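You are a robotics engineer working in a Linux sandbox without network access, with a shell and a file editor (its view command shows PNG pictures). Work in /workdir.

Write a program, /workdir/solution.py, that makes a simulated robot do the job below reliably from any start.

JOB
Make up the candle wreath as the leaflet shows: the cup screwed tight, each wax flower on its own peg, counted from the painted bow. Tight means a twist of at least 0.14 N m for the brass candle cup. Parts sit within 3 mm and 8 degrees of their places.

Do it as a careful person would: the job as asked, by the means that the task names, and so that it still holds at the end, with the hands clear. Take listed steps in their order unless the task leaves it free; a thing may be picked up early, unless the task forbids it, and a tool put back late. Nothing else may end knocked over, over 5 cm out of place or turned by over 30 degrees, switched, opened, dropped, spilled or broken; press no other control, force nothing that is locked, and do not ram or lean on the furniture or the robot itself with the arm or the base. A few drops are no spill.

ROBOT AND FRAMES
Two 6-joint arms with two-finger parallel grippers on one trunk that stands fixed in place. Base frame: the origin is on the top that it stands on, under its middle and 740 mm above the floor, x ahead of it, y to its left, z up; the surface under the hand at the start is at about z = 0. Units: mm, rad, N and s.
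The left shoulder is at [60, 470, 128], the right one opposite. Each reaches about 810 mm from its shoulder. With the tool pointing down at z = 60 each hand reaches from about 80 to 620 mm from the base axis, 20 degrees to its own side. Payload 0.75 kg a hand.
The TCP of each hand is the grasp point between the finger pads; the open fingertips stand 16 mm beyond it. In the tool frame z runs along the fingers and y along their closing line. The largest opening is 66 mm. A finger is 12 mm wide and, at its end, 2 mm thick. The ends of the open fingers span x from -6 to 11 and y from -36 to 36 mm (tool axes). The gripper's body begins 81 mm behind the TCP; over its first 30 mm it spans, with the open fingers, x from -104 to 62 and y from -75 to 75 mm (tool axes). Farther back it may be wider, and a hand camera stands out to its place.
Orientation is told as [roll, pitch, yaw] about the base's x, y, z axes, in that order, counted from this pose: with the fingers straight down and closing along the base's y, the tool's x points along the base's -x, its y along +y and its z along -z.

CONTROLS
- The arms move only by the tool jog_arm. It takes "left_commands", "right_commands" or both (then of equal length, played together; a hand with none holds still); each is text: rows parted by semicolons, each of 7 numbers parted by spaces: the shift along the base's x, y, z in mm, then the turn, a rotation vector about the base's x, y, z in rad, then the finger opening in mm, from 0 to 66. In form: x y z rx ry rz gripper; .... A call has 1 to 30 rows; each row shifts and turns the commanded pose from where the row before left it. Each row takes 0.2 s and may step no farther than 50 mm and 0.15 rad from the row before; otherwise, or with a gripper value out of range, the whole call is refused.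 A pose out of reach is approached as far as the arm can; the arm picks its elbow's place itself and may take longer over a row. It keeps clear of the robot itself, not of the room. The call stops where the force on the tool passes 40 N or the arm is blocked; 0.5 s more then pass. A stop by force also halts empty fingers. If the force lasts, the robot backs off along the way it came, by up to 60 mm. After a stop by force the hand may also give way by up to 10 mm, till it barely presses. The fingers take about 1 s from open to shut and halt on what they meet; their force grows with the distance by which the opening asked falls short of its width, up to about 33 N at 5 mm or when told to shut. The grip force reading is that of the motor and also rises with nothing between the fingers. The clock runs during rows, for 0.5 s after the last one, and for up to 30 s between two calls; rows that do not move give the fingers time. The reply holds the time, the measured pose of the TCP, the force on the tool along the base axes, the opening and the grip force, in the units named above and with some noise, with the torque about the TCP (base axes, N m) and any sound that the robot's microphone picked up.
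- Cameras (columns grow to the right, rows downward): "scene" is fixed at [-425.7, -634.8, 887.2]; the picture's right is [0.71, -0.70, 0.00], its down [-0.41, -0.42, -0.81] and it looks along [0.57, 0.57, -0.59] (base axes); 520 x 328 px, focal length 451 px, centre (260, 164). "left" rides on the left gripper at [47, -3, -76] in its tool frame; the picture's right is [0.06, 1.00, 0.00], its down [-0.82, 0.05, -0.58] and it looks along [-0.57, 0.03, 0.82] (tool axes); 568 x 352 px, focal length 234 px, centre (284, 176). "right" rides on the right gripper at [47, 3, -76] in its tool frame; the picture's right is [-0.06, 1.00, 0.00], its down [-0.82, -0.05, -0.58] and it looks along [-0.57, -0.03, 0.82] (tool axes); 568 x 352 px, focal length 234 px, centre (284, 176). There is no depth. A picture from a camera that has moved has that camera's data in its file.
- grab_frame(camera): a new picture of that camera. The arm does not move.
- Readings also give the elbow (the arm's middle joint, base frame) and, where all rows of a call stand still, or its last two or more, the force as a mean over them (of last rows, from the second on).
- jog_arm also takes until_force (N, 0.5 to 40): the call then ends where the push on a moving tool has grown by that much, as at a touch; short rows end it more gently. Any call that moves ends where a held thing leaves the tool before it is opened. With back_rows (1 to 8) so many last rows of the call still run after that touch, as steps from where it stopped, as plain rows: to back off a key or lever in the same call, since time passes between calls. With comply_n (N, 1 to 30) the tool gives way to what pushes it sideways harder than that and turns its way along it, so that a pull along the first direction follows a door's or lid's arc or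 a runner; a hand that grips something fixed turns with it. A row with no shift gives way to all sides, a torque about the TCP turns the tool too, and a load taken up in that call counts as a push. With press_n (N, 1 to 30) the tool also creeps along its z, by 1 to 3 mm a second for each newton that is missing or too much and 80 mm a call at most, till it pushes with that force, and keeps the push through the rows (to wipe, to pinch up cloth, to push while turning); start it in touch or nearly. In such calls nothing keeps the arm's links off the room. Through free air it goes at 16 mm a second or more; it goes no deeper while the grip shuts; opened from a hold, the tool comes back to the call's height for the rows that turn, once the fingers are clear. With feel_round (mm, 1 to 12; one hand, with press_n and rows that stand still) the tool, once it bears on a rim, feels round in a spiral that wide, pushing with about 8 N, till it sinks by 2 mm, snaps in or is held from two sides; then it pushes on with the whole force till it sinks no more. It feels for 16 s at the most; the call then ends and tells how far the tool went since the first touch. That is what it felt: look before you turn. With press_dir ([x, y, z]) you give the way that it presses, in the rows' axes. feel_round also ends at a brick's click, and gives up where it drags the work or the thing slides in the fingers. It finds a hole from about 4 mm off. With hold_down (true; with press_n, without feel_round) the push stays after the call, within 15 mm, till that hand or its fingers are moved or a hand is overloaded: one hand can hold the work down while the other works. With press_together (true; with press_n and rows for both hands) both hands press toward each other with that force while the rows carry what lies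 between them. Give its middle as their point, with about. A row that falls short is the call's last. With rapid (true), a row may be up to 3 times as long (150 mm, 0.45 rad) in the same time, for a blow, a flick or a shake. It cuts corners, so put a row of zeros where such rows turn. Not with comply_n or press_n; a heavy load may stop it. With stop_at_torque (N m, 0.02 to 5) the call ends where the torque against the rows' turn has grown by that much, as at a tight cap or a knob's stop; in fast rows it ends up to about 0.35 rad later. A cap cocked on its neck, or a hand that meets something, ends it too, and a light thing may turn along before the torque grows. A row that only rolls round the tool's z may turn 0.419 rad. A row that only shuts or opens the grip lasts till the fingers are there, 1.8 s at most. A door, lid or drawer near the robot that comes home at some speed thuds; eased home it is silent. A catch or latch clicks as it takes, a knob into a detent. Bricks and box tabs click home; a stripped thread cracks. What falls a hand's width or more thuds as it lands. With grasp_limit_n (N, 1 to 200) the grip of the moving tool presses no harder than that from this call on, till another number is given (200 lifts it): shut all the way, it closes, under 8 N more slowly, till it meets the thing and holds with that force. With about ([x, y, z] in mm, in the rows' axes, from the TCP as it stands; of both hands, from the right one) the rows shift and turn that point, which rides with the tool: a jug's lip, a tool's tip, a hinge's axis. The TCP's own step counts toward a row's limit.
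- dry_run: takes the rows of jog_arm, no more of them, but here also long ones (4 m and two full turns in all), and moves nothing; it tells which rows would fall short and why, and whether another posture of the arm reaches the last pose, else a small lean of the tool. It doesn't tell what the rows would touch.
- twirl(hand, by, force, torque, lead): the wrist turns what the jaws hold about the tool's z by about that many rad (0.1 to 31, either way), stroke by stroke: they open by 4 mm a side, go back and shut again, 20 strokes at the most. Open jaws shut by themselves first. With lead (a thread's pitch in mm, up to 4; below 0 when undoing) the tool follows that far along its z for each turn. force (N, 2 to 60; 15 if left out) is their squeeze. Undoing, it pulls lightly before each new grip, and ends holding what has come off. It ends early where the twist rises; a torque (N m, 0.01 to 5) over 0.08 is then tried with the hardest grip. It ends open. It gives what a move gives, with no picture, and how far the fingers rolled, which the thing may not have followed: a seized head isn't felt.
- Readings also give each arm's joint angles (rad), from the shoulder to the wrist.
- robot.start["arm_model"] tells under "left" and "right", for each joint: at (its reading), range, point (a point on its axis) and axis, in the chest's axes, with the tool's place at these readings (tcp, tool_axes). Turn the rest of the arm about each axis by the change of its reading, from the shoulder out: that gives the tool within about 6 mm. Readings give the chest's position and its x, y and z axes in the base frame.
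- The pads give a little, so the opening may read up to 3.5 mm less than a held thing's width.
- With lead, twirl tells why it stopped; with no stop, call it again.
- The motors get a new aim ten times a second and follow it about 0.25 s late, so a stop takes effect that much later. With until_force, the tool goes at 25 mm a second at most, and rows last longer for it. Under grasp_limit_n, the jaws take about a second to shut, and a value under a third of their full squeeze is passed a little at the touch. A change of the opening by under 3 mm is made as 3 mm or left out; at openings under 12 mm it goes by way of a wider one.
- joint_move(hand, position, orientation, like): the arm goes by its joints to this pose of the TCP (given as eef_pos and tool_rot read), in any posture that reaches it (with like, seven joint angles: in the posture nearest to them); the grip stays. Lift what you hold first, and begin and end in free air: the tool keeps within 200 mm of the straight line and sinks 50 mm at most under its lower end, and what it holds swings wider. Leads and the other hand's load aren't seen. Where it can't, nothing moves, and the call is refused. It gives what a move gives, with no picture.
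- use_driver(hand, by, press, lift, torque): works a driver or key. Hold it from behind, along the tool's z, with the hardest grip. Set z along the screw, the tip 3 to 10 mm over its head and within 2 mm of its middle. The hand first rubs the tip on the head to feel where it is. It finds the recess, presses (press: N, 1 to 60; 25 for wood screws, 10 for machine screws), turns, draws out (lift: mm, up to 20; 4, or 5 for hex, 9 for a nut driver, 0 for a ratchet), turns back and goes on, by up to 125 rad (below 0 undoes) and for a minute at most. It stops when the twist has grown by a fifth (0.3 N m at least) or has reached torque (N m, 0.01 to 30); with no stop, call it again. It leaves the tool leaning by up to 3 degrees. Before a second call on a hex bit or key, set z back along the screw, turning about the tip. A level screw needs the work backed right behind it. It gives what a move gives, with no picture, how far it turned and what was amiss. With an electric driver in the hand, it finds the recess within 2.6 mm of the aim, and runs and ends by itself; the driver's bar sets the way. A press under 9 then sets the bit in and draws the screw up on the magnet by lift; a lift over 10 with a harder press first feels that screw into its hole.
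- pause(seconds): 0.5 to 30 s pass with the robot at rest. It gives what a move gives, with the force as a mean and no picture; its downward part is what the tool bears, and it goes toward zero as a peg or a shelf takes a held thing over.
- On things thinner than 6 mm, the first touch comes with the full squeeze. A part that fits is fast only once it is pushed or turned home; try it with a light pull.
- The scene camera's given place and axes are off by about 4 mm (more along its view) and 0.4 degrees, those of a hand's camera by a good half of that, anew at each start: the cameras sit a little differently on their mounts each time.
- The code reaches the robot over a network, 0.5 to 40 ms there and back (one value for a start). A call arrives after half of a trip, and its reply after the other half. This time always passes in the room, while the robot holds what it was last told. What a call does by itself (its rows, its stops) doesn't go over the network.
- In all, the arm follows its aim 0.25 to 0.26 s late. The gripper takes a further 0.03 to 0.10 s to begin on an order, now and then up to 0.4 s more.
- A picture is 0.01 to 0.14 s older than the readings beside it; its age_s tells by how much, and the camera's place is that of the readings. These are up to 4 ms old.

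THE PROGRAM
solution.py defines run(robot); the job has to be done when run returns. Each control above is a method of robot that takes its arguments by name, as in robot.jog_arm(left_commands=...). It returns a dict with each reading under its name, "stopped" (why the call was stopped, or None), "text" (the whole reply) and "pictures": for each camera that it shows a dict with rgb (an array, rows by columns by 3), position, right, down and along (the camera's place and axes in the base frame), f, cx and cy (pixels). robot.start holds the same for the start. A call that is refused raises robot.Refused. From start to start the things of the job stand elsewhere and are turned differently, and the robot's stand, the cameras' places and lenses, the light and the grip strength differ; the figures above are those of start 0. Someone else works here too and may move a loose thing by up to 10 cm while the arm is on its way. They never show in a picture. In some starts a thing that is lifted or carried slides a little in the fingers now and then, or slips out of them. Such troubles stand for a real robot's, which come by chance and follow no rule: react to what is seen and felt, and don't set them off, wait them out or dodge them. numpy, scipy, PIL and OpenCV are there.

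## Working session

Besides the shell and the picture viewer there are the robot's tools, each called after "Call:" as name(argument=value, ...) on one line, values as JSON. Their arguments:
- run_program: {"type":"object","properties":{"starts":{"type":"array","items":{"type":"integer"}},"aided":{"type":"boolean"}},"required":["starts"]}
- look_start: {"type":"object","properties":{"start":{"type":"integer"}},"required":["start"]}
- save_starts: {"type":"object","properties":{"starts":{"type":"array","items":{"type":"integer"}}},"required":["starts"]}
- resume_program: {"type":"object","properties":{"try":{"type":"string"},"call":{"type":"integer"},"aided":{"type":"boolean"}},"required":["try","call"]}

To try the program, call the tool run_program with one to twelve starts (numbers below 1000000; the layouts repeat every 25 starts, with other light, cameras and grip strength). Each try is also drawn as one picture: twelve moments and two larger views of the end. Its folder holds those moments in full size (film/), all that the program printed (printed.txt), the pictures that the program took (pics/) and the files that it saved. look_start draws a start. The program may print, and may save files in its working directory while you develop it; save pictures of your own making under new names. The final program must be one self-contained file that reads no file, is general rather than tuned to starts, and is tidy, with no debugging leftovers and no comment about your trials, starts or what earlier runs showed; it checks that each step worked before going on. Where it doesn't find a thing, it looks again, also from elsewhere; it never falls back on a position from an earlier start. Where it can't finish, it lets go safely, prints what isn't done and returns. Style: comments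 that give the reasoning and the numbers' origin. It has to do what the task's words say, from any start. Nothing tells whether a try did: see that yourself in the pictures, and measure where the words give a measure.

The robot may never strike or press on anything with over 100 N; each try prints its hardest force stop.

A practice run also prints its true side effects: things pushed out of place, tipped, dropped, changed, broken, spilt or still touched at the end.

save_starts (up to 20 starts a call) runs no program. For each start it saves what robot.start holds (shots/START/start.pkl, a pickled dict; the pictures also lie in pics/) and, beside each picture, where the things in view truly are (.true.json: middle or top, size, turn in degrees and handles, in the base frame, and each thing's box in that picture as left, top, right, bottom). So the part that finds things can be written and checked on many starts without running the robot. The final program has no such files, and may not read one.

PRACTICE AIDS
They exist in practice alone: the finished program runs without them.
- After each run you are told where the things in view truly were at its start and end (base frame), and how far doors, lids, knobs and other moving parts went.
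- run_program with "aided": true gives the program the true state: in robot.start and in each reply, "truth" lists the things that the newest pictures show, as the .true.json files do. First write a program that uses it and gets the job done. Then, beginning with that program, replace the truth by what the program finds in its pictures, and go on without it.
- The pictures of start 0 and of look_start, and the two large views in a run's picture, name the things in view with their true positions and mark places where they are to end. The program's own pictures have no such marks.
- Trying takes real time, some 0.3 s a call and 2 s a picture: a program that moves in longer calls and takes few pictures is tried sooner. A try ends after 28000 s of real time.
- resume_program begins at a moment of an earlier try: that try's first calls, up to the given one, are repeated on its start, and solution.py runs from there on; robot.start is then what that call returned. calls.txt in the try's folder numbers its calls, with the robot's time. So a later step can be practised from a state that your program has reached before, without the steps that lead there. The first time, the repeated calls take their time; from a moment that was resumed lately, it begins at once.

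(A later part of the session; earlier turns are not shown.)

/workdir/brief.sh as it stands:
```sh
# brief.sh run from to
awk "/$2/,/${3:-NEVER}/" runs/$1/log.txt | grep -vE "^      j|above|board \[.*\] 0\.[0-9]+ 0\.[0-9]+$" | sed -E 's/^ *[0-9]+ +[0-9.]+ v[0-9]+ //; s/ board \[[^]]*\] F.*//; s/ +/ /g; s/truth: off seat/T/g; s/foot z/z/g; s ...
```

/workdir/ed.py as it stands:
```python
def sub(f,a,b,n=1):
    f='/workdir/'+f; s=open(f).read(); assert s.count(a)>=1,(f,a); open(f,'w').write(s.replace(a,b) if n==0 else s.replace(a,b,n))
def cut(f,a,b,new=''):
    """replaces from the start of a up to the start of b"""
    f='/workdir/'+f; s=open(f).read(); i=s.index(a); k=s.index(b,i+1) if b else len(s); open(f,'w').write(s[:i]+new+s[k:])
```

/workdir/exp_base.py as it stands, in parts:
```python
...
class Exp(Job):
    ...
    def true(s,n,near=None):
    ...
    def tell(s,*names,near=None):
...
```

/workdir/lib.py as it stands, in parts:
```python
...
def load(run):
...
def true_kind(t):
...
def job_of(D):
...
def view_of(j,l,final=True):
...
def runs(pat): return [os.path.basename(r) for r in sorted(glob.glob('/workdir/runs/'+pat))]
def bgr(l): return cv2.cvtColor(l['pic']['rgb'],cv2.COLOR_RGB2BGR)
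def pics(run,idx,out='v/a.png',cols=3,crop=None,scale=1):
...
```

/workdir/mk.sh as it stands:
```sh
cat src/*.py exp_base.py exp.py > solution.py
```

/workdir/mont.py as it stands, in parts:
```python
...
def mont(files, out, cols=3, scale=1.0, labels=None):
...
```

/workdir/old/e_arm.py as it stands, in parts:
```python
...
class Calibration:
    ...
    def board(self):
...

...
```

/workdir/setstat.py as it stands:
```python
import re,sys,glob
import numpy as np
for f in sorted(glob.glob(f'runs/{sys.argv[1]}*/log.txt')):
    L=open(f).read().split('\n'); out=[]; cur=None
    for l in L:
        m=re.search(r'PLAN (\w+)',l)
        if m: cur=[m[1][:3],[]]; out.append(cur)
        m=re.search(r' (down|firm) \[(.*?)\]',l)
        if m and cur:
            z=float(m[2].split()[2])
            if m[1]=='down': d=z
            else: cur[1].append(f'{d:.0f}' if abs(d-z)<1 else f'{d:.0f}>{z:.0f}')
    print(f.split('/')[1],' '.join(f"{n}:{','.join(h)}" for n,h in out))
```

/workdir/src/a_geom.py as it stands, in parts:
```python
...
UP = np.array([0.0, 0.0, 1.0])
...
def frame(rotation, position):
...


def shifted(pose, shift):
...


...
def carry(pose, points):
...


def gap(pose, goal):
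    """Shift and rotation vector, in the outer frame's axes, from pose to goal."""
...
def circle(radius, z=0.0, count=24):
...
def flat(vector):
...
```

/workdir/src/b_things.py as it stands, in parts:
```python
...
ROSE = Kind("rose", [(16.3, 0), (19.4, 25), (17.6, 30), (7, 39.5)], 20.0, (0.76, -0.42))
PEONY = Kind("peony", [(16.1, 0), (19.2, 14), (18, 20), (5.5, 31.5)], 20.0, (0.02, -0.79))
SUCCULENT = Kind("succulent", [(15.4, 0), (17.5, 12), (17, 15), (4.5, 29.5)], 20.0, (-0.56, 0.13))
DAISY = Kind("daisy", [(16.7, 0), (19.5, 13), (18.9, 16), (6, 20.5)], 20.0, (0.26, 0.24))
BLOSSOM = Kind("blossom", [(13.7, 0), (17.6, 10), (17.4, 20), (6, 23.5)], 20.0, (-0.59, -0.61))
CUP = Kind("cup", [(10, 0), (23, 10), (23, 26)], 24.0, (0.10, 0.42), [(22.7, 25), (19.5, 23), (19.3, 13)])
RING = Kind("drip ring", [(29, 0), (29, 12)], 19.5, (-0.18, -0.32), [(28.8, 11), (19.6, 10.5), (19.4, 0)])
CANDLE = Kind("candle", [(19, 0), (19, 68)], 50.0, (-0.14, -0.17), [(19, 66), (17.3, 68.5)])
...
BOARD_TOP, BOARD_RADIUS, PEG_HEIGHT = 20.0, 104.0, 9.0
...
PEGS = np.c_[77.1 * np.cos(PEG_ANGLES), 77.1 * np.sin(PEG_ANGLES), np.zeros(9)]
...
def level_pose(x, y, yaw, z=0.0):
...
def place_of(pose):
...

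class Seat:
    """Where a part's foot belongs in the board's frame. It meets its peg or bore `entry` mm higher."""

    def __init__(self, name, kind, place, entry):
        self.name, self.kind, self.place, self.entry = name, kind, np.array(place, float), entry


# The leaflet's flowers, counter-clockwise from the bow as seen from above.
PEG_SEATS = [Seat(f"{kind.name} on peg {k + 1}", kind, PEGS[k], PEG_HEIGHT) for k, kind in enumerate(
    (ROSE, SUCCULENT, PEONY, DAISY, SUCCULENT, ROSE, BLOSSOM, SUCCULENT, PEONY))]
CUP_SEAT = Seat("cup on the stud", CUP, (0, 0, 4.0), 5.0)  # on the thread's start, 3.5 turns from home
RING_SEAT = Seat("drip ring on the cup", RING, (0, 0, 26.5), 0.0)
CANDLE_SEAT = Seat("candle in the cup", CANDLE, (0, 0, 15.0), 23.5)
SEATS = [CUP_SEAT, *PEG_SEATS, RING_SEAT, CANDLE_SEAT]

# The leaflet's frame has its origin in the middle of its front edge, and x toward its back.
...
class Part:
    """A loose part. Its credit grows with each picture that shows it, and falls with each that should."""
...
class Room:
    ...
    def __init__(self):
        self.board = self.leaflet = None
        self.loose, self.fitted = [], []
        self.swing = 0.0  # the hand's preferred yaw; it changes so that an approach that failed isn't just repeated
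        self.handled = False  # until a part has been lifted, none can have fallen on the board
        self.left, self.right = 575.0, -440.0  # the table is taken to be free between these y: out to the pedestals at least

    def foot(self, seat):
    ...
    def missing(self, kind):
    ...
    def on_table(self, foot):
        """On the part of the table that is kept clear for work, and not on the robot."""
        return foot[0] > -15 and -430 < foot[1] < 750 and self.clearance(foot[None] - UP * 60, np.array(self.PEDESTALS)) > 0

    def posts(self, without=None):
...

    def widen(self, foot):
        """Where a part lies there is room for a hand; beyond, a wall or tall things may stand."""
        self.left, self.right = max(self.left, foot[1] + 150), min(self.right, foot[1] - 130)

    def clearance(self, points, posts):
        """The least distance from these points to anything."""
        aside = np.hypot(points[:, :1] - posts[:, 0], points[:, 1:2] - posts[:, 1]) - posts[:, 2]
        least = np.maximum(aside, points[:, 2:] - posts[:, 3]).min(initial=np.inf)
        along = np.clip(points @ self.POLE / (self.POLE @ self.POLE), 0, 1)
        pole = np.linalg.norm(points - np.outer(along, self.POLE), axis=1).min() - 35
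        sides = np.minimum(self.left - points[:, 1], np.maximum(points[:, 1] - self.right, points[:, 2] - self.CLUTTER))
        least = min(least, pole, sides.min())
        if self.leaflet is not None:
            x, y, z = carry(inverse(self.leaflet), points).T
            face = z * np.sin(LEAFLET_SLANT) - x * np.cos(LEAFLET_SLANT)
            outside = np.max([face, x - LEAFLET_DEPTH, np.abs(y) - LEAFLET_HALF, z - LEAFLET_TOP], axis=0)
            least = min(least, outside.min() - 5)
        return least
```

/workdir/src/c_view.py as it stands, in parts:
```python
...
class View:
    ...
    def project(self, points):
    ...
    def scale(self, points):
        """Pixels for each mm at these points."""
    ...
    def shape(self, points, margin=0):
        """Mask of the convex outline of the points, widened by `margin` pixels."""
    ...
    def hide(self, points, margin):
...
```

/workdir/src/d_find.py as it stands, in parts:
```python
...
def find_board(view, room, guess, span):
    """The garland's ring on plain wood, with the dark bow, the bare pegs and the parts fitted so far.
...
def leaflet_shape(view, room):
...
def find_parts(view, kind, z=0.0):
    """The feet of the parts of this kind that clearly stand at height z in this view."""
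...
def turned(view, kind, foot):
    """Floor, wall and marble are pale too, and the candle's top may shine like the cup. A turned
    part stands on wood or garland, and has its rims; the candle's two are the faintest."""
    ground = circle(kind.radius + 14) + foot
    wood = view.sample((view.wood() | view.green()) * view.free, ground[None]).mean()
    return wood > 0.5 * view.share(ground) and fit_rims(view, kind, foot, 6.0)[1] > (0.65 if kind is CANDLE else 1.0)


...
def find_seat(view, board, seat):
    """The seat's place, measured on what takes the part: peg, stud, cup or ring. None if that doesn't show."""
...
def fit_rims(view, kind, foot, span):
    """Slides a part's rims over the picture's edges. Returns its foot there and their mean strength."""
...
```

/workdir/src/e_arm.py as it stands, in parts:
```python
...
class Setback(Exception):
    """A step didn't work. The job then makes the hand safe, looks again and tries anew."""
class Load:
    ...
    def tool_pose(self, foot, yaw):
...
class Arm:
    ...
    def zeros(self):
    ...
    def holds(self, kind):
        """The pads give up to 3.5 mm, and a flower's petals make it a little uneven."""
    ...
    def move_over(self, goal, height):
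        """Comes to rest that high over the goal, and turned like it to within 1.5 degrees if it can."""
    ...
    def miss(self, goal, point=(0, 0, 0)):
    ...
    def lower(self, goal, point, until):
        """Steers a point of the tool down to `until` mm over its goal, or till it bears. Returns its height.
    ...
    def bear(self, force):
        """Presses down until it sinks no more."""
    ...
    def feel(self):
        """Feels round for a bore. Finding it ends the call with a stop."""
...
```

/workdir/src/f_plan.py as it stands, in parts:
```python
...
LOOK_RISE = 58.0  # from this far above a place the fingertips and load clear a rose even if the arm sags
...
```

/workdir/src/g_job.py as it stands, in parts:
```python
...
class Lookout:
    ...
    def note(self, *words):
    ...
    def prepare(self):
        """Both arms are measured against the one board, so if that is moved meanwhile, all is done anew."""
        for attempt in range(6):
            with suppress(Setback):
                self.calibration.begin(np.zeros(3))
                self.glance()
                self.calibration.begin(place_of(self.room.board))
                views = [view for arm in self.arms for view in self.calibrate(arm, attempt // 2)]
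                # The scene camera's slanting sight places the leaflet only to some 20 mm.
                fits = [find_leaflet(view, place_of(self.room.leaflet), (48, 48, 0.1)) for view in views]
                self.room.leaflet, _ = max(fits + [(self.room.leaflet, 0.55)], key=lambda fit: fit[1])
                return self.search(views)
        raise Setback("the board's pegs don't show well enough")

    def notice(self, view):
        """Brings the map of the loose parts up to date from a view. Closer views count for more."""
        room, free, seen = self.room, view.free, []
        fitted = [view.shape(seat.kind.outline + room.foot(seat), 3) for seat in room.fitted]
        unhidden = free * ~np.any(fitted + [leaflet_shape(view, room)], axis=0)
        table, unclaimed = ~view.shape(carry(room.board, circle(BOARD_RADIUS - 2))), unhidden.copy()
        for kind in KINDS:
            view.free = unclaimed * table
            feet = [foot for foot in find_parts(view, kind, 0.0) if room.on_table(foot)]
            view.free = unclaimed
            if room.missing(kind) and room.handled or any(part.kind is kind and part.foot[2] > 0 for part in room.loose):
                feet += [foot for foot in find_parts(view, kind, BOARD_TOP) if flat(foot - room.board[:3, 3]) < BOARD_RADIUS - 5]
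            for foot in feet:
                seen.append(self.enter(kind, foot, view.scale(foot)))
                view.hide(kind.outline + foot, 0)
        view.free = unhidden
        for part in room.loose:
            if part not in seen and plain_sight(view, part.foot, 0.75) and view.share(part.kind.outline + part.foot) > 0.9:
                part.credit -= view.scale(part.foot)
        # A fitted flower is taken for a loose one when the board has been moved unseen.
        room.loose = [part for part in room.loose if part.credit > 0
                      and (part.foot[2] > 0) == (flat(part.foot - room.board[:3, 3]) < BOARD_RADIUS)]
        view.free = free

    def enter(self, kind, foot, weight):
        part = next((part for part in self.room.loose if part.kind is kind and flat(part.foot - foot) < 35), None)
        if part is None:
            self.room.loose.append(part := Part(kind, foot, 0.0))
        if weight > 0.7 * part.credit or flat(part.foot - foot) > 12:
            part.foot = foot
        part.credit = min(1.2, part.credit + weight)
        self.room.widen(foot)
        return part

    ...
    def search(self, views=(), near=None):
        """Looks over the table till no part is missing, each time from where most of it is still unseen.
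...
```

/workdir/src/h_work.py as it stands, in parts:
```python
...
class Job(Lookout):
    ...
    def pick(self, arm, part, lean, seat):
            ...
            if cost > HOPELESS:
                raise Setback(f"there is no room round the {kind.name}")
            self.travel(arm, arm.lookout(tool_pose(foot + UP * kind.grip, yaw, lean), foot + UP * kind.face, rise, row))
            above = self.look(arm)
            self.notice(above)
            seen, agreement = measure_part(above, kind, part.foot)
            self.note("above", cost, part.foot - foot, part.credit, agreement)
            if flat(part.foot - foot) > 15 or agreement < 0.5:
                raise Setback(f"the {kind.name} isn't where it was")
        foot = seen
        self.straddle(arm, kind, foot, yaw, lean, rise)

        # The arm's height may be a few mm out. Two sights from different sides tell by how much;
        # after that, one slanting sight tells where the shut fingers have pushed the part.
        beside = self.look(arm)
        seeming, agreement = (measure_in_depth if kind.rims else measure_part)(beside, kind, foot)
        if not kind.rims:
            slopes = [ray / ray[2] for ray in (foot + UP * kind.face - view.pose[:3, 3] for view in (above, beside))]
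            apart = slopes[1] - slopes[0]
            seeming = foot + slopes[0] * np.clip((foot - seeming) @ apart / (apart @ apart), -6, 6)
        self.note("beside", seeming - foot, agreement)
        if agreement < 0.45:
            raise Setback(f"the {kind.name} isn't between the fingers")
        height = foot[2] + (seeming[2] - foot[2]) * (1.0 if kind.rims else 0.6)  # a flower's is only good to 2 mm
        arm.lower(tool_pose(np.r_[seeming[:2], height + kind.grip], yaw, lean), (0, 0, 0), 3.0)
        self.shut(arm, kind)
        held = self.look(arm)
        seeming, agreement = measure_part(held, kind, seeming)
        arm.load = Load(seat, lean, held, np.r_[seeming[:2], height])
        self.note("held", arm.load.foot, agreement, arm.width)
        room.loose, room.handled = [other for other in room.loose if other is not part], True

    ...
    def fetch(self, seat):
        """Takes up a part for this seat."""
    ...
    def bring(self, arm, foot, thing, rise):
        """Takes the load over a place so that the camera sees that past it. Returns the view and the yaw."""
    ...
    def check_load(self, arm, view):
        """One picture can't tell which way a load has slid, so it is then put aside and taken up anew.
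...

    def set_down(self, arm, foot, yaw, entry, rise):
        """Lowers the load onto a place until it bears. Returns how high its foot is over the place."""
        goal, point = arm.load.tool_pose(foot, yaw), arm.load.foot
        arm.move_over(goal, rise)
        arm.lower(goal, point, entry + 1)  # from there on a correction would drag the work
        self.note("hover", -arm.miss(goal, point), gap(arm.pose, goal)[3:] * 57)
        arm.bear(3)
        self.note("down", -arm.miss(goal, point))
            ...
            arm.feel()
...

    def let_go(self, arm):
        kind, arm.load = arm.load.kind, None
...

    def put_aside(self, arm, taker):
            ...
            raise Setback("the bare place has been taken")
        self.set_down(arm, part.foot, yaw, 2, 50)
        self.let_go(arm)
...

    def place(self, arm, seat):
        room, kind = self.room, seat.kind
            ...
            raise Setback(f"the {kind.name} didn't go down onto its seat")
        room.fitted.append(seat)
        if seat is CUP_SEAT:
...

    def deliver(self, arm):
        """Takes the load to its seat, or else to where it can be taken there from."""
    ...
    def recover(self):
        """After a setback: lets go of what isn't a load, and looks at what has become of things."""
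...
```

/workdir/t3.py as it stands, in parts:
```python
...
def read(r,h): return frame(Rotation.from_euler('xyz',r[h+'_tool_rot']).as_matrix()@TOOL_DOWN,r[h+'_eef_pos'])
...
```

```bash
cd /workdir; python3 setstat.py 028; sh brief.sh 028_start15 "PLAN drip" | sed -E 's/inspect [^|]*\| //g' | cut -c1-2600 | head -12
```

```text
028_start14 cup:1 cup:0 ros:-1 suc:-1 peo:5>-1 peo:-1 suc:0 dai:-1 blo:-1 suc:0 ros:-1 dri:1 can:2 can:0
028_start15 cup:1 cup:-0 dai:3>2 suc:5,-0 peo:-0 ros:1 suc:0 ros:-1 blo:5>-0 peo:-3 suc:-1 dri:1 can:5,5,17>6,14,26,25,30,25,7 can:24,24,24,24,13>11,10>9,10>9,9,1 suc: suc:13,13,24>14,13,13,15>14,13,15>13,16 suc:3 suc: suc: suc: suc: suc:
028_start16 cup:2 suc:0 dai:-1 ros:-0 peo:-2 ros:0 blo:-3 suc:-0 peo:-1 suc:-1 dri:1 can:0
028_start17 cup:-0 suc:0 dai:-0 ros:-2 peo:-2 blo:0 ros:0 suc: peo:-1 suc:-1 suc:-1 dri:1 can:0
028_start19 cup: cup: cup: cup: cup: cup: cup: cup:
028_start8 cup:0 cup:-1 peo:0 dai:-3 suc: suc:1 ros:-1 ros:-0 ros:2 blo:-2 peo:-1 peo:0 suc:2 suc:-1 dri:1 can:0

PLAN drip ring on the cup left 0.0 0.3 direct
straddle [-0.0 0.3 0.7] [0.8 0.3 -0.1] | beside [-0.4 0.3 1.] 1.4 | held [0.5 0.1 18.4] 1.4 56.4 |  T [-180. 18.] z 0.0 (est 1.0) tilt 0 | slide [0.1 -0. -0.] 1.2 56.4 |  T [21. 18.] z 102.0 (est 104.0) tilt 1 | seat [1.5 2.4 0.] | hover [0.1 -0.4 1.1] [-1.5 1.0 0.4] |  T [1. 1.] z 46.0 (est 47.6) tilt 1 | down [0.3 -0.2 1.] | firm [0.3 -0.2 1.] |  T [2. 1.] z 46.0 (est 47.5) tilt 0 | review [389.3 44.9 -173.5] 0.8 0.9 0.8 | 
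PLAN candle in the cup right -0.3 3.1 direct
straddle [0.5 0.2 1.1] [-0.6 0.8 0.0] | beside [-1.8 -0.5 5.] 0.9 | held [-10.6 -0.3 44.5] 0.9 36.4 |  T [-105. -383.] z 0.0 (est 5.0) tilt 0 | slide [0.3 0.4 0.1] 0.8 36.4 |  T [-9. -57.] z 84.0 (est 89.2) tilt 1 | seat [1.8 1.1 0.] | hover [0.0 0.0 22.7] [0.6 -0.7 0.3] |  T [2. -1.] z 52.0 (est 57.8) tilt 2 | down [-0.8 2.3 4.7] | firm [-0.8 2.3 4.7] |  T [1. 1.] z 34.0 (est 39.8) tilt 2 | hover [-1.2 -0.1 22.6] [0.3 -1.8 0.2] |  T [2. -1.] z 52.0 (est 57.7) tilt 2 | down [-1.2 1.5 4.9] | firm [-1.2 1.5 4.9] |  T [1. 0.] z 34.0 (est 39.9) tilt 2 | hover [0.5 -0.9 22.7] [0.4 -1.0 0.9] |  T [5. -2.] z 52.0 (est 57.7) tilt 1 | down [1.0 0.4 16.6] |  # 710 jog_arm 947.8 stopped in row 5 (right hand): it sank and bears again, or is held from two sides; the commanded pose is now the measured one ['the right tool went since the first touch: [-3.7, 5.0, -11.1]', 'stopped in row 5 (right hand): it sank and bears again, or is held from two sides; the commanded pose is now the measured one'] | firm [-2.7 6.4 5.5] |  T [1. 4.] z 33.0 (est 40.5) tilt 6 | hover [-0.8 -0.5 16.9] [0.7 -0.4 0.3] |  T [-1. -2.] z 45.0 (est 51.9) tilt 6 | down [-0.3 1.1 14.4] |  # 718 jog_arm 972.0 None ['the right tool went since the first touch: [-0.5, -5.2, -0.4]'] | firm [0.1 -2.0 14.1] |  T [-1. -5.] z 43.0 (est 49.2) tilt 7 | hover [0.2 -0.3 26.5] [-0.5 1.0 0.4] |  T [2. -1.] z 54.0 (est 61.5) tilt 8 | down [0.4 0.4 26.2] | firm [0.4 0.4 26.2] |  T [2. 0.] z 54.0 (est 61.2) tilt 8 | hover [-1.1 0.2 25.4] [0.2 -0.9 0.1] |  T [0. -3.] z 53.0 (est 60.4) tilt 10 | down [-0.7 0.2 25.3] | firm [-0.7 0.2 25.3] |  T [1. -3.] z 53.0 (est 60.3) tilt 10 | hover [-0.7 0.2 30.1] [-0.6 -0.4 0.2] |  T [0. 0.] z 58.0 (est 65.1) tilt 9 | down [-0.7 0.5 30.0] | firm [-0.7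 0.5 30.0] |  T [0. 0.] z 58.0 (est 65.0) tilt 9 | hover [-0.5 0.1 25.1] [0.1 -0.1 0.4] |  T [2. -3.] z 53.0 (est 60.2) tilt 10 | down [-0.3 -0.1 25.2] | firm [-0.3 -0.1 25.2] |  T [2. -3.] z 53.0 (est 60.2) tilt 10 | SETBACK the candle didn't go down onto its seat | review [388.9 46.5 -174.2] 0.8 0.9 0.8 | review [388.4 44.3 -173.8] 0.8 0.9 0.8 | hover [0.0 -0.1 7.2] [-0.5 0.4 0.1] |  T [-288. -97.] z -1.0 (est 7.3) tilt 7 | down [0.0 -0.0 7.2] | firm [0.0 -0.0 7.2] |  T [-288. -97.] z -1.0 (est 7.3) tilt 7 | 
PLAN candle in the cup left 0.1 0.3 direct
straddle [-0.2 0.7 0.3] [0.1 -0.6 -0.4] | beside [0.1 -0.3 -0.5] 0.9 | held [6.3 -0.1 48.8] 0.8 36.8 |  T [-286. -94.] z 0.0 (est -0.5) tilt 0 | slide [0.4 0.3 -0.0] 0.6 36.4 |  T [14. -14.] z 99.0 (est 100.2) tilt 0 | seat [1.3 5.6 0.] | hover [0.3 -0.6 24.3] [0.0 -0.2 0.1] |  T [0. 5.] z 58.0 (est 59.4) tilt 0 | down [0.3 -0.5 24.2] | firm [0.3 -0.5 24.2] |  T [1. 5.] z 58.0 (est 59.2) tilt 0 | hover [0.0 0.0 24.4] [0.0 0.2 0.1] |  T [0. 5.] z 58.0 (est 59.5) tilt 0 | down [0.7 -0.7 24.2] | firm [0.7 -0.7 24.2] |  T [0. 5.] z 58.0 (est 59.2) tilt 0 | hover [-0.5 -0.5 24.1] [0.4 -0.2 -0.1] |  T [2. 5.] z 58.0 (est 59.1) tilt 1 | down [-0.0 -0.4 23.9] | firm [-0.0 -0.4 23.9] |  T [2. 5.] z 57.0 (est 58.9) tilt 1 | hover [-0.1 -0.3 24.3] [0.0 0.2 -0.6] |  T [-2. 5.] z 58.0 (est 59.4) tilt 0 | down [0.3 -0.8 24.2] | firm [0.3 -0.8 24.2] |  T [-2. 5.] z 58.0 (est 59.2) tilt 0 | hover [0.5 -0.4 23.6] [0.6 0.0 0.2] |  T [1. 7.] z 57.0 (est 58.6) tilt 1 | down [1.7 -0.4 13.0] |  # 903 jog_arm 1176.3 None ['the left tool went since the first touch: [0.2, -2.3, -1.6]'] | firm [2.2 -3.8 11.4] |  T [2. 5.] z 41.0 (est 46.5) tilt 16 | hover [0.1 0.1 22.7] [-0.0 0.8 0.2] |  T [-2. 4.] z 51.0 (est 57.8) tilt 18 | down [1.4 -2.7 9.8] |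  # 918 jog_arm 1207.5 None ['the left tool went since the first touch: [0.5, -0.2, -1.4]'] | firm [2.1 -3.0 8.6] |  T [0. 1.] z 42.0 (est 43.7) tilt 7 | hover [0.3 0.2 23.4] [-0.0 -0.0 -0.1] |  T [0. 7.] z 56.0 (est 58.5) tilt 9 | down [1.4 -2.3 10.1] |  # 934 jog_arm 1239.5 None ['the left tool went since the first touch: [0.3, -2.1, -1.1]'] | firm [1.9 -5.4 8.9] |  T [1. 3.] z 40.0 (est 44.0) tilt 15 | hover [-0.4 -0.3 23.5] [0.2 0.2 0.1] |  T [1. 4.] z 54.0 (est 58.6) tilt 17 | down [1.7 -2.1 9.0] |  # 951 jog_arm 1272.6 None ['the left tool went since the first touch: [-3.8, 2.8, -0.6]'] | firm [-1.7 -0.9 8.6] |  T [-2. 3.] z 40.0 (est 43.7) tilt 14 | SETBACK the candle didn't go down onto its seat | review [391.2 46.5 -174.5] 0.8 0.6 0.8 | review [389.2 45.7 -174.5] 0.8 0.7 0.4 | review [391.7 49.0 -174.9] 0.7 0.6 0.0 | review [389.7 46.2 -174.3] 0.8 0.6 0.8 | SETBACK not on its seat: succulent on peg 2 | review [391. 46.0 -174.7] 0.8 0.6 0.8 | hover [0.1 0.6 2.5] [0.3 0.1 -0.0] |  T [-264. 29.] z -1.0 (est 2.5) tilt 16 | down [-0.0 -0.5 1.2] | firm [-0.0 -0.5 1.2] |  T [-264. 28.] z -3.0 (est 1.2) tilt 16 | search left [-0.8 330. 310. 1.6 -0.3] 88.0 | search left [-1.5 430. 310. 1.6 -0.3] 65.2 | search left [-0.4 230. 310. 0. -0.3] 50.8 | search right [0.8 230. 310. 0.8 -0.3] 72.6 | 
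PLAN succulent on peg 2 right 0.0 4.7 direct
SETBACK the succulent isn't where it was | review [388.2 44.2 -174.7] 0.8 1.0 0.8 | search right [1.1 430. 250. -0.8 -0.3] 1162.0 | search right [0.8 430. 250. 0.8 -0.3] 224.2 | 
PLAN succulent on peg 2 right 0.1 6.7 direct
straddle [-0. -0.8 0.1] [0.1 0.5 0.3] | beside [0.2 -0.0 -0.8] 0.7 | held [3.7 -4.5 19.9] 0.6 34.8 |  T [0.3 -0.4] z 20.0 (est 19.5) tilt 1 | slide [-2.6 -0.0 0.4] 0.6 34.8 |  T [-23.6 6.5] z 82.0 (est 81.2) tilt 1 | seat [-1.3 -0.9 0.] | hover [0.1 0.8 13.3] [-0.0 -0.1 0.0] |  T [-1.6 -3.4] z 34.0 (est 33.3) tilt 0 | down [-0. 0.7 13.3] | firm [0.3 1.7 13.0] |  T [-1.6 -1.4] z 34.0 (est 33.1) tilt 0 | hover [0.1 -0.2 13.3] [-1.0 0.6 -0.1] |  T [-1.6 -3.4] z 34.0 (est 33.3) tilt 1 | down [0.0 -0.2 13.4] | firm [-0.0 -0.1 13.3] |  T [-2.6 -3.4] z 34.0 (est 33.3) tilt 1 | hover [0.8 0.4 24.0] [0.4 0.3 0.1] |  T [0.3 -2.4] z 45.0 (est 44.1) tilt 1 | down [0.7 0.1 24.0] | firm [-0.5 1.8 14.3] |  T [-0.6 -1.4] z 35.0 (est 34.4) tilt 0 | hover [-0.4 0.2 12.8] [0.1 0.5 -0.0] |  T [-4.6 -3.4] z 33.0 (est 32.8) tilt 0 | down [-0.4 0.1 12.8] | firm [-0.3 1.3 12.9] |  T [-4.6 -2.4] z 33.0 (est 32.9) tilt 0 | hover [-0.0 0.8 13.0] [-0.0 -0.1 0.4] |  T [-1.6 -1.4] z 34.0 (est 33.0) tilt 0 | down [-0.0 0.9 13.0] | firm [0.2 2.1 12.8] |  T [-0.6 0.5] z 34.0 (est 32.8) tilt 0 | hover [-1. 0.1 15.3] [-0.9 0.4 -0.0] |  T [-4.6 -5.4] z 36.0 (est 35.3) tilt 1 | down [-1.1 0.0 15.3] | firm [-1.5 0.4 14.] |  T [-4.6 -4.4] z 34.0 (est 34.0) tilt 1 | hover [0.1 -2.3 12.8] [1.1 0.6 -0.2] |  T [-2.6 -4.4] z 33.0 (est 32.9) tilt 2 | down [1.7 -3.3 12.6] | firm [1.9 -2.6 12.6] |  T [-1.6 -4.4] z 33.0 (est 32.7) tilt 2 | hover [-0.6 0.0 14.9] [-0.2 -0.6 -0.2] |  T [-1.6 -5.4] z 35.0 (est 35.0) tilt 1 | down [-0.5 0.2 14.7] | firm [-0.0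 1.9 13.] |  T [-0.6 -3.4] z 34.0 (est 33.0) tilt 1 | SETBACK the succulent didn't go down onto its seat | review [388.4 43.7 -175.6] 0.8 0.9 0.8 | hover [0.3 0.0 16.3] [-0.4 -0.7 0.3] |  T [-75.6 -119.4] z 17.0 (est 16.4) tilt 1 | down [0.2 -0.0 16.1] | firm [0.2 -0.0 16.1] |  T [-75.6 -119.4] z 16.0 (est 16.2) tilt 1 | 
PLAN succulent on peg 2 right -0.1 2.0 direct
```

```bash
cd /workdir; cat > t44.py <<'E'
import re,sys,glob,collections
import numpy as np
np.set_printoptions(precision=1,suppress=True,linewidth=200)
R=collections.defaultdict(list)
for f in sorted(glob.glob(f'runs/{sys.argv[1]}*/log.txt')):
    L=[l for l in open(f).read().split('\n') if not l.startswith('      j')]; cur=None
    for i,l in enumerate(L):
        m=re.search(r'PLAN (\w+).* (left|right) (\S+)',l)
        if m: cur=dict(kind=m[1],lean=float(m[3]))
        m=re.search(r' beside \[(.*?)\] (\S+)',l)
        if m and cur: cur['c']=float(m[1].split()[2]); cur['ag']=float(m[2])
        if ' hover ' in l and cur and 'c' in cur:
            m=re.search(r'off seat \[(.*?)\] foot z (\S+) \(est (\S+)\) tilt (\S+)',L[i+1])
            if m:
                k=cur['kind'] if cur['kind'] in('cup','drip','candle') else 'flower'; w=0.6 if k=='flower' else 1
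                xy=np.array(m[1].split(),float); tilt=float(m[4]); rad=dict(cup=10,drip=29,candle=19,flower=16)[k]
                e=float(m[3])-float(m[2])-rad*np.sin(np.radians(tilt))
                if np.hypot(*xy)<15: R[k].append((e,cur['c'],e-w*cur['c'],cur['lean'],tilt,*xy))
            cur=None
for k,v in R.items():
    v=np.array(v); e,c,raw=v[:,:3].T
    print(k,len(v),'with: mean %.1f sd %.1f range %.1f %.1f'%(e.mean(),e.std(),e.min(),e.max()),'| raw: mean %.1f sd %.1f range %.1f %.1f'%(raw.mean(),raw.std(),raw.min(),raw.max()),'best w %.2f'%np.polyfit(c,-raw,1)[0],'xy p50/95/max',np.percentile(np.hypot(v[:,5],v[:,6]),[50,95,100]),'tilt',np.percentile(v[:,4],[50,95,100]))
    if k!='flower': print('   raw',raw,'\n   c  ',c)
E
python3 t44.py '02[5-8]'
```

```text
cup 15 with: mean -0.2 sd 0.7 range -1.6 1.5 | raw: mean 0.9 sd 1.2 range -1.0 3.2 best w 0.72 xy p50/95/max [1.  2.1 2.2] tilt [1.  2.3 3. ]
   raw [ 2.6  0.2  0.6  2.6 -0.2  0.6  0.2 -0.6 -1.   3.2  0.3  0.9  1.   1.1  2.8] 
   c   [-3.   0.  -1.  -3.5  0.  -1.   0.5 -1.   0.5 -4.  -0.5 -1.   0.5 -0.5 -3.5]
flower 132 with: mean -0.5 sd 1.5 range -8.7 4.5 | raw: mean 0.0 sd 1.6 range -10.9 3.3 best w 0.48 xy p50/95/max [1.1 2.5 5. ] tilt [ 1.  7. 47.]
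drip 14 with: mean 1.0 sd 0.4 range 0.4 2.0 | raw: mean -0.5 sd 0.8 range -2.1 1.0 best w 0.94 xy p50/95/max [1.  2.1 2.2] tilt [1. 2. 2.]
   raw [-1.5 -0.3 -1.5  0.1 -0.4 -0.2 -0.3  0.2 -2.1 -0.3  0.1  1.  -0.1 -1.5] 
   c   [3.  1.5 2.5 0.5 1.5 1.5 1.  0.5 2.5 1.5 1.  1.  1.  2.5]
candle 13 with: mean 1.2 sd 1.2 range 0.2 5.1 | raw: mean 0.3 sd 1.2 range -1.6 3.1 best w 0.48 xy p50/95/max [1.4 3.9 5. ] tilt [1. 2. 2.]
   raw [ 3.1  0.  -1.6 -0.1 -0.7 -0.8  0.3  0.3  0.1  1.9  0.2  1.4 -0.5] 
   c   [-2.   1.   2.   2.   1.5  1.   0.   0.5  5.  -0.5  1.  -1.   1. ]
```

```bash
cd /workdir; grep -v "^      j" runs/028_start15/log.txt | awk '/PLAN candle/{n++} n==1' | grep -E "above|beside|held" | cut -c1-120;  grep -v "^      j" runs/028_start19/log.txt | sed -n 60,100p | grep -v search | cut -c1-170; python3 - <<'E'
from lib import *
pics('028_start19',[14,16,17,30,31],'v/a.png',cols=3,scale=0.8)
E
```

```text
 651  874.3 v90 above 0.73 [-0.82 -1.44  0.  ] 1.20 0.87
 653  875.6 v91 above 0.72 [-0.31  0.38  0.  ] 1.20 0.90
 675  901.0 v92 beside [-1.85 -0.57  5.  ] 0.94
 677  902.8 v93 held [-10.64  -0.3   44.53] 0.92 36.40
   # 710 jog_arm 947.8 stopped in row 5 (right hand): it sank and bears again, or is held from two sides; the commanded 
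 155  335.4 v61 PLAN cup on the stud right 0.30 4.72 relay
 157  341.8 v62 above 0.87 [0. 0. 0.] -0.77 0.28
 157  341.8 v62 SETBACK the cup isn't where it was
 159  344.8 v63 review [277.96  41.48 -84.55] 0.82 1.00 0.84
 164  357.6 v65 PLAN cup on the stud right 0.00 4.72 direct
 166  360.8 v66 above 0.04 [0. 0. 0.] -0.73 0.35
 166  360.8 v66 SETBACK the cup isn't where it was
 168  364.1 v67 review [278.46  40.73 -84.01] 0.82 0.99 0.87
 174  383.0 v69 PLAN cup on the stud right 0.45 5.71 relay
 177  391.0 v70 above 1.62 [0. 0. 0.] -0.78 0.29
 177  391.0 v70 SETBACK the cup isn't where it was
 179  394.9 v71 review [278.46  40.73 -84.37] 0.81 1.00 0.87
VERDICT off 498.0 z 46.0 tilt 0 ['cup on the stud', 'rose on peg 1', 'succulent on peg 2']
```

View /workdir/v/a.png

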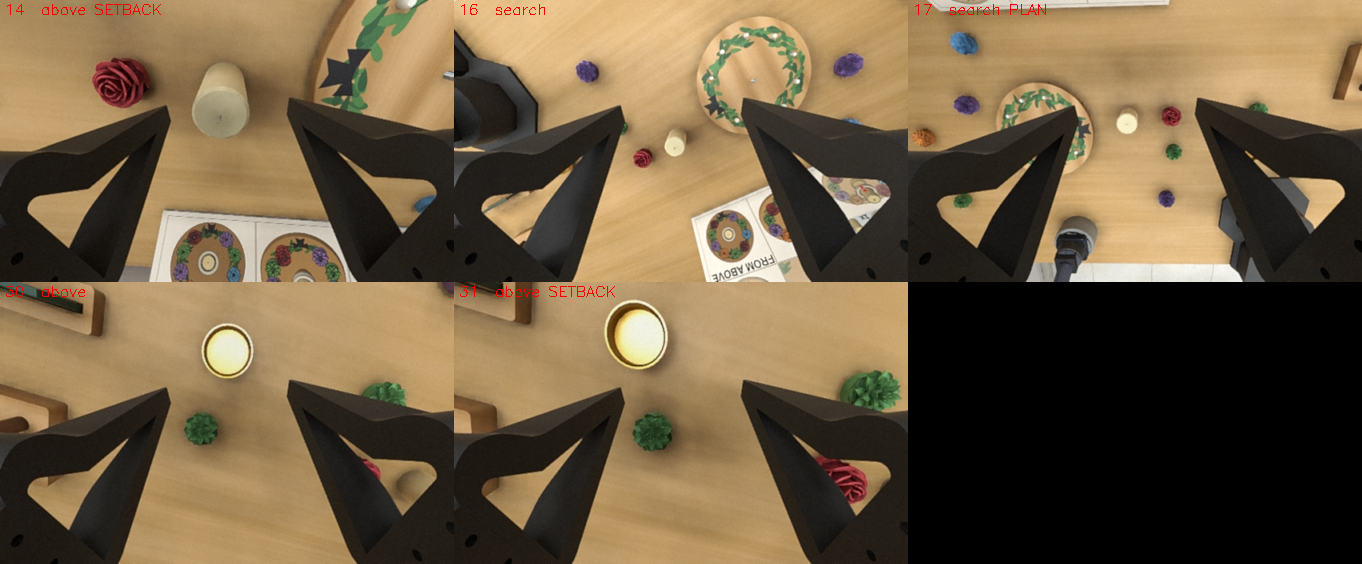

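```bash
cd /workdir; cat > t45.py <<'E'
from lib import *
import json
C={}
for run in runs('02[3-8]*'):
    s=int(run.split('start')[1])%25
    try: D=pickle.load(open(f'runs/{run}/log.pkl','rb'))
    except Exception: continue
    for l in D['log']:
        for t in l['truth'] or []:
            if not true_kind(t) and 'board' not in t['name'] and 'leaflet' not in t['name']: C.setdefault(s,{})[(t['name'],*t['centre'])]=t['size']
for s in range(25):
    T=[t for f in glob.glob(f'shots/{s}/pics/*.true.json') for t in (lambda J:J if isinstance(J,list) else J.get('things',J))(json.load(open(f)))]
    P=np.array([t['centre'] for t in T if true_kind(t)])
    for t in T:
        if not true_kind(t) and 'board' not in t['name'] and 'leaflet' not in t['name']: C.setdefault(s,{})[(t['name'],*t['centre'])]=t['size']
    c=C.get(s,{}); u=[k[2] for k in c if 'upright' in k[0]]
    print(s,'parts y',P[:,1].min(),P[:,1].max(),'upright y',max(u) if u else None,end=' | ' if s%2==0 else '\n')
print(); print(C[8]); print({k[0] for c in C.values() for k in c})
E
python3 t45.py
cat > t46.py <<'E'
from lib import *
import multiprocessing as mp
def one(run):
    D=load(run); j=job_of(D); out=[]
    for i,l in enumerate(D['log']):
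        if l['hand']=='scene' or i<4 or not l['truth'] or l['leaflet'] is None: continue
        if any(w in l['tag'] for w in ('slide','held','beside','regrip')): continue
        v=view_of(j,l); j.room.leaflet=l['leaflet']; v.free=v.free*~leaflet_shape(v,j.room)*~v.shape(carry(l['board'],circle(102)))
        T=[(true_kind(t),np.r_[t['centre'][:2],t['foot_top_z'][0]]) for t in l['truth'] if true_kind(t)]
        for kind in (CUP,RING,CANDLE):
          for f in find_parts(v,kind):
            if not j.room.on_table(f): continue
            ok=any(k is kind and flat(g-f)<26 for k,g in T); near=min(T,key=lambda t:flat(t[1]-f))[0].name
            g,s=fit_rims(v,kind,f,6.0); at=v.project(g+UP*kind.face).round().astype(int); r=int(36*v.scale(g))
            im=cv2.resize(cv2.getRectSubPix(bgr(l),(2*r,2*r),tuple(map(float,at))),(72,72),interpolation=cv2.INTER_CUBIC)
            out.append(dict(run=run,i=i,kind=kind.name,ok=ok,near=near,scale=v.scale(g),s=s,im=im,foot=g))
    return out
if __name__=='__main__':
    cv2.setNumThreads(1)
    R=sum(mp.Pool(2).map(one,runs(sys.argv[1]),1),[]); pickle.dump(R,open('/tmp/t46.pkl','wb'))
    import collections
    print(collections.Counter((r['kind'],r['ok'] or r['near']) for r in R))
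E
time python3 t46.py '02[5-8]*'
```

```text
0 parts y -272.0 518.0 upright y None | 1 parts y -358.0 435.0 upright y -537.0
2 parts y -139.0 654.0 upright y -337.0 | 3 parts y -234.0 516.0 upright y -437.0
4 parts y -267.0 421.0 upright y -537.0 | 5 parts y -334.0 352.0 upright y -537.0
6 parts y -397.0 344.0 upright y -587.0 | 7 parts y -291.0 382.0 upright y -587.0
8 parts y -256.0 488.0 upright y -487.0 | 9 parts y -237.0 468.0 upright y -537.0
10 parts y -269.0 479.0 upright y -537.0 | 11 parts y -262.0 347.0 upright y -537.0
12 parts y -370.0 378.0 upright y -587.0 | 13 parts y -335.0 364.0 upright y -587.0
14 parts y -162.0 536.0 upright y -437.0 | 15 parts y -336.0 394.0 upright y -587.0
16 parts y -281.0 375.0 upright y -587.0 | 17 parts y -355.0 352.0 upright y -587.0
18 parts y -406.0 318.0 upright y -587.0 | 19 parts y -409.0 326.0 upright y -587.0
20 parts y -285.0 376.0 upright y None | 21 parts y -337.0 347.0 upright y -587.0
22 parts y -237.0 339.0 upright y -537.0 | 23 parts y -312.0 379.0 upright y -537.0
24 parts y -311.0 376.0 upright y -537.0 | 
{('tall upright', 415.0, -487.0, 107.0): [16.0, 16.0, 198.0], ('short upright', 365.0, -487.0, 65.0): [16.0, 16.0, 114.0], ('tall upright', 415.0, -543.0, 107.0): [16.0, 16.0, 198.0], ('header sign', 240.0, -500.0, 31.0): [120.0, 6.0, 50.0], ('sign rest', 240.0, -500.0, 8.0): [140.0, 40.0, 16.0]}
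{'short upright', 'sign rest', 'upright block', 'tall upright', 'header sign'}multiprocessing.pool.RemoteTraceback: 
"""
Traceback (most recent call last):
  File "/workdir/t46.py", line 4, in one
    D=load(run); j=job_of(D); out=[]
  File "/workdir/lib.py", line 13, in load
    D=pickle.load(open(f'/workdir/runs/{run}/log.pkl','rb'))
                  ~~~~^^^^^^^^^^^^^^^^^^^^^^^^^^^^^^^^^^^^^
FileNotFoundError: [Errno 2] No such file or directory: '/workdir/runs/025_start4/log.pkl'
"""

The above exception was the direct cause of the following exception:

Traceback (most recent call last):
  File "/workdir/t46.py", line 20, in <module>
    R=sum(mp.Pool(2).map(one,runs(sys.argv[1]),1),[]); pickle.dump(R,open('/tmp/t46.pkl','wb'))
          ~~~~~~~~~~~~~~^^^^^^^^^^^^^^^^^^^^^^^^^
FileNotFoundError: [Errno 2] No such file or directory: '/workdir/runs/025_start4/log.pkl'

real	0m39.652s
user	1m12.648s
sys	0m4.186s
```

```bash
cd /workdir; time python3 t46.py '02[6-8]*'; python3 - <<'E'
from lib import *
R=pickle.load(open('/tmp/t46.pkl','rb'))
bad=[r for r in R if not r['ok']]
for r in bad[:40]: print(r['run'],r['i'],r['kind'],r['near'],f"{r['scale']:.2f} {r['s']:.2f}",end=' | ')
good=sorted([r for r in R if r['ok'] and r['kind']=='cup'],key=lambda r:r['s'])
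print('\n',[f"{r['scale']:.2f}:{r['s']:.2f}" for r in good[:30]],len(good))
mont([r['im'] for r in bad[:32]+good[:32]],'v/a.png',16,1,labels=['']*64)
E
```

```text
Counter({('drip ring', True): 152, ('candle', True): 140, ('cup', True): 123, ('cup', 'candle'): 8, ('candle', 'drip ring'): 5, ('candle', 'cup'): 4})
026_start10 6 candle cup 0.72 1.18 | 026_start10 14 candle cup 0.71 1.14 | 026_start12 46 candle drip ring 0.92 1.02 | 026_start8 63 candle drip ring 0.88 0.69 | 026_start9 6 candle cup 0.71 1.08 | 026_start9 14 candle cup 0.72 0.96 | 028_start15 12 cup candle 0.59 1.00 | 028_start19 12 cup candle 0.58 1.01 | 028_start19 17 cup candle 0.57 1.03 | 028_start19 20 candle drip ring 0.62 0.78 | 028_start19 21 cup candle 0.57 1.05 | 028_start19 25 cup candle 0.57 1.03 | 028_start19 35 candle drip ring 0.63 0.83 | 028_start19 61 cup candle 0.59 1.00 | 028_start19 65 cup candle 0.57 1.04 | 028_start19 68 candle drip ring 0.61 0.76 | 028_start19 69 cup candle 0.57 1.03 | 
 ['0.47:1.00', '0.72:1.07', '0.67:1.09', '0.54:1.09', '0.55:1.09', '1.05:1.09', '1.04:1.10', '0.80:1.10', '0.71:1.10', '1.04:1.12', '0.55:1.14', '0.71:1.14', '0.73:1.14', '1.46:1.15', '0.84:1.16', '1.35:1.17', '0.52:1.17', '0.67:1.18', '1.48:1.18', '0.55:1.18', '1.35:1.18', '0.66:1.19', '1.08:1.19', '0.60:1.19', '1.39:1.19', '1.42:1.20', '0.49:1.20', '0.60:1.20', '1.35:1.20', '1.35:1.20'] 123
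real	0m39.571s
user	1m12.888s
sys	0m3.524s
```

View /workdir/v/a.png

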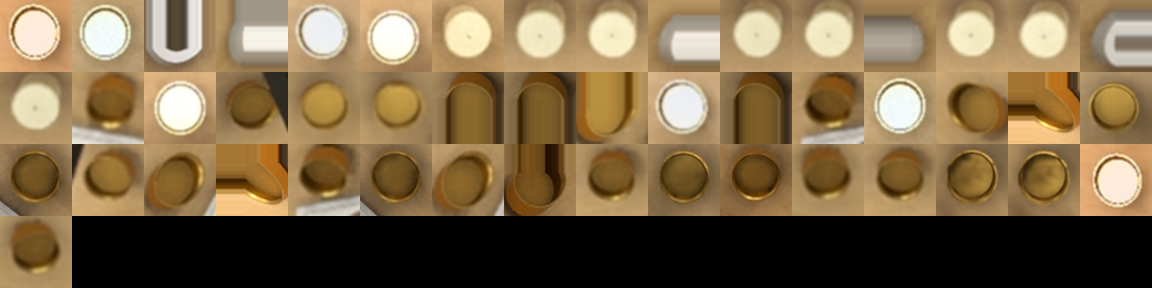

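```bash
cd /workdir; python3 - <<'E'
from ed import *
# seats
cut('src/b_things.py','class Seat:','SEATS = [CUP_SEAT','''class Seat:
    """Where a part's foot belongs in the board's frame. It meets its peg or bore `entry` mm higher.
    It counts as down within `slack`: a good half of the lowest step on which it could hang."""

    def __init__(self, name, kind, place, entry, slack):
        self.name, self.kind, self.place, self.entry, self.slack = name, kind, np.array(place, float), entry, slack


# The leaflet's flowers, counter-clockwise from the bow as seen from above.
PEG_SEATS = [Seat(f"{kind.name} on peg {k + 1}", kind, PEGS[k], PEG_HEIGHT, 5.0) for k, kind in enumerate(
    (ROSE, SUCCULENT, PEONY, DAISY, SUCCULENT, ROSE, BLOSSOM, SUCCULENT, PEONY))]
CUP_SEAT = Seat("cup on the stud", CUP, (0, 0, 4.0), 5.0, 3.2)  # on the thread's start, four turns from home
RING_SEAT = Seat("drip ring on the cup", RING, (0, 0, 26.5), 0.0, 7.0)
CANDLE_SEAT = Seat("candle in the cup", CANDLE, (0, 0, 15.0), 23.5, 7.5)  # the cup's rim is 11.5 mm up
''')
sub('src/b_things.py','''        self.left, self.right = 575.0, -440.0  # the table is taken to be free between these y: out to the pedestals at least
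''','''        self.left, self.right = 575.0, -300.0  # between these y nothing but the kit stands on the table
        self.refuted = []  # parts that a close look didn't bear out
''')
cut('src/b_things.py','    def widen(self','    def clearance(self','''    def widen(self, foot, margin):
        """Where a part lies there is room for a hand; beyond, a wall or tall things may stand."""
        self.left, self.right = max(self.left, foot[1] + margin), min(self.right, foot[1] - margin)

''')
sub('src/b_things.py','''        return foot[0] > -15 and -430 < foot[1] < 750 and self.clearance(foot[None] - UP * 60, np.array(self.PEDESTALS)) > 0
''','''        return (foot[0] > -15 and min(-430, self.right) < foot[1] < max(750, self.left)
                and all(flat(foot[:2] - post[:2]) > post[2] for post in np.array(self.PEDESTALS)))
''')
sub('src/d_find.py','(0.65 if kind is CANDLE else 1.0)','(0.65 if kind is CANDLE else 1.1)')
sub('src/g_job.py','''                return self.search(views)
''','''                self.search(views)
                for part in self.room.loose:
                    self.room.widen(part.foot, 150)  # the kit is laid out with that much room
                return
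''')
sub('src/g_job.py','''        self.room.widen(foot)
''','''        self.room.widen(foot, 85)  # enough for the hand's narrow side
''')
cut('src/g_job.py','''            if room.missing(kind) and room.handled''','''        view.free = unhidden''','''            if room.missing(kind) and room.handled or any(part.kind is kind and part.foot[2] > 0 for part in room.loose):
                feet += [foot for z in [0.0] + [RING_SEAT.place[2]] * (kind is RING) for foot in find_parts(view, kind, BOARD_TOP + z)
                         if flat(foot - room.board[:3, 3]) < BOARD_RADIUS - 5]
            for foot in feet:
                if view.scale(foot) > 0.9 or not any(part.kind is kind and flat(part.foot - foot) < 25 for part in room.refuted):
                    seen.append(self.enter(kind, foot, view.scale(foot)))
                    view.hide(kind.outline + foot, 0)
''')
sub('src/h_work.py','''                raise Setback(f"the {kind.name} isn't where it was")
''','''                room.refuted.append(Part(kind, foot))
                raise Setback(f"the {kind.name} isn't where it was")
''')
sub('src/h_work.py','''        height = foot[2] + (seeming[2] - foot[2]) * (1.0 if kind.rims else 0.6)  # a flower's is only good to 2 mm
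''','''        height = foot[2] + 0.6 * (seeming[2] - foot[2])  # the sights are little surer than the arm
''')
cut('src/h_work.py','''    def set_down(self''','''    def let_go''','''    def set_down(self, arm, foot, yaw, seat, rise):
        """Lowers the load onto a seat or the table until it bears. Returns how high its foot is over the place."""
        goal, point = arm.load.tool_pose(foot, yaw), arm.load.foot
        arm.move_over(goal, rise)
        arm.lower(goal, point, seat.entry + 1 if seat else 3)  # from there on a correction would drag the work
        self.note("hover", -arm.miss(goal, point), gap(arm.pose, goal)[3:] * 57)
        arm.bear(3)
        self.note("down", -arm.miss(goal, point))
        height = -arm.miss(goal, point)[2]
        if seat is CANDLE_SEAT and seat.slack < height < 19:  # through the ring, but on the cup's rim
            arm.feel()
        if seat in PEG_SEATS and height > 2.5:  # a flower that is a little aslant sticks on its peg
            arm.bear(7)
        self.note("firm", -arm.miss(goal, point))
        if not arm.holds(arm.load.kind):
            raise Setback(f"the {arm.load.kind.name} has slipped out")
        return -arm.miss(goal, point)[2]

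''')
sub('src/h_work.py','self.set_down(arm, part.foot, yaw, 2, 50)','self.set_down(arm, part.foot, yaw, None, 50)')
cut('src/h_work.py','''    def place(self''','''        room.fitted.append(seat)''','''    def sight_seat(self, arm, seat, rise):
        """Measures the seat past the load, from the posture in which that will go down. Returns place and yaw."""
        room = self.room
        for _ in range(3):
            before = room.foot(seat)
            view, yaw = self.bring(arm, before, seat, rise)
            self.check_load(arm, view)
            place, agreement, share = find_board(view, room, place_of(room.board), (24, 24, 0))
            self.note("board", place - place_of(room.board), agreement, share)
            foot = find_seat(view, level_pose(*place, BOARD_TOP), seat) if agreement > 0.4 else None
            if foot is None:
                break
            self.note("seat", foot - before, foot[:2] - carry(level_pose(*place), seat.place)[:2])
            room.board = shifted(room.board, foot - before)
            if flat(foot - before) < 6:
                return foot, yaw
        raise Setback("the board isn't where it was")

    def place(self, arm, seat):
        room, rise = self.room, LOOK_RISE + 4 if seat is not CUP_SEAT else 45
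        # Where it bears on a rim instead of going in, it is lifted and tried again, then a little to each side.
        for offset in [np.zeros(3)] * 2 + list(circle(2.0, 0, 3)) * (seat is not CANDLE_SEAT):
            foot, yaw = self.sight_seat(arm, seat, rise)
            height = self.set_down(arm, foot + offset, yaw, seat, rise)
            if height < -8:
                raise Setback("the board isn't where it was")
            if height < seat.slack:
                break
        else:
            arm.load.tries = 0
            if seat is CANDLE_SEAT:  # the ring may be off the cup's middle, so it is set anew too
                room.fitted.remove(RING_SEAT)
            raise Setback(f"the {seat.kind.name} didn't go down onto its seat")
''')
E
cat > exp.py <<'E'
def experiment(x):
    # ring deliberately off-centre, no flowers
    x.prepare()
    def step(seat):
        for k in range(8):
            try:
                holder=next((a for a in x.arms if a.load),None)
                if holder: x.deliver(holder)
                elif RING_SEAT not in x.room.fitted and seat is CANDLE_SEAT: x.fetch(RING_SEAT)
                elif seat in x.room.fitted: return
                else: x.fetch(seat)
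            except Setback as e:
                x.note('SETBACK',e); print(e)
                try: x.recover()
                except Setback as e: print('recover',e)
    step(CUP_SEAT)
    off=OFFS[int(x.room.board[0,3]+x.room.board[1,3])%len(OFFS)]
    sd=x.set_down
    x.set_down=lambda arm,foot,yaw,seat,rise: sd(arm,foot+(np.array(off) if seat is RING_SEAT else 0),yaw,seat,rise)
    step(RING_SEAT); x.set_down=sd; x.tell('ring','board'); print('off',off)
    step(CANDLE_SEAT); x.tell('ring','candle','board')
    x.finish=lambda:None
OFFS=[(3,0,0),(0,4,0),(-3.5,-3.5,0)]
E
sh mk.sh
```

```text
(no output)
```

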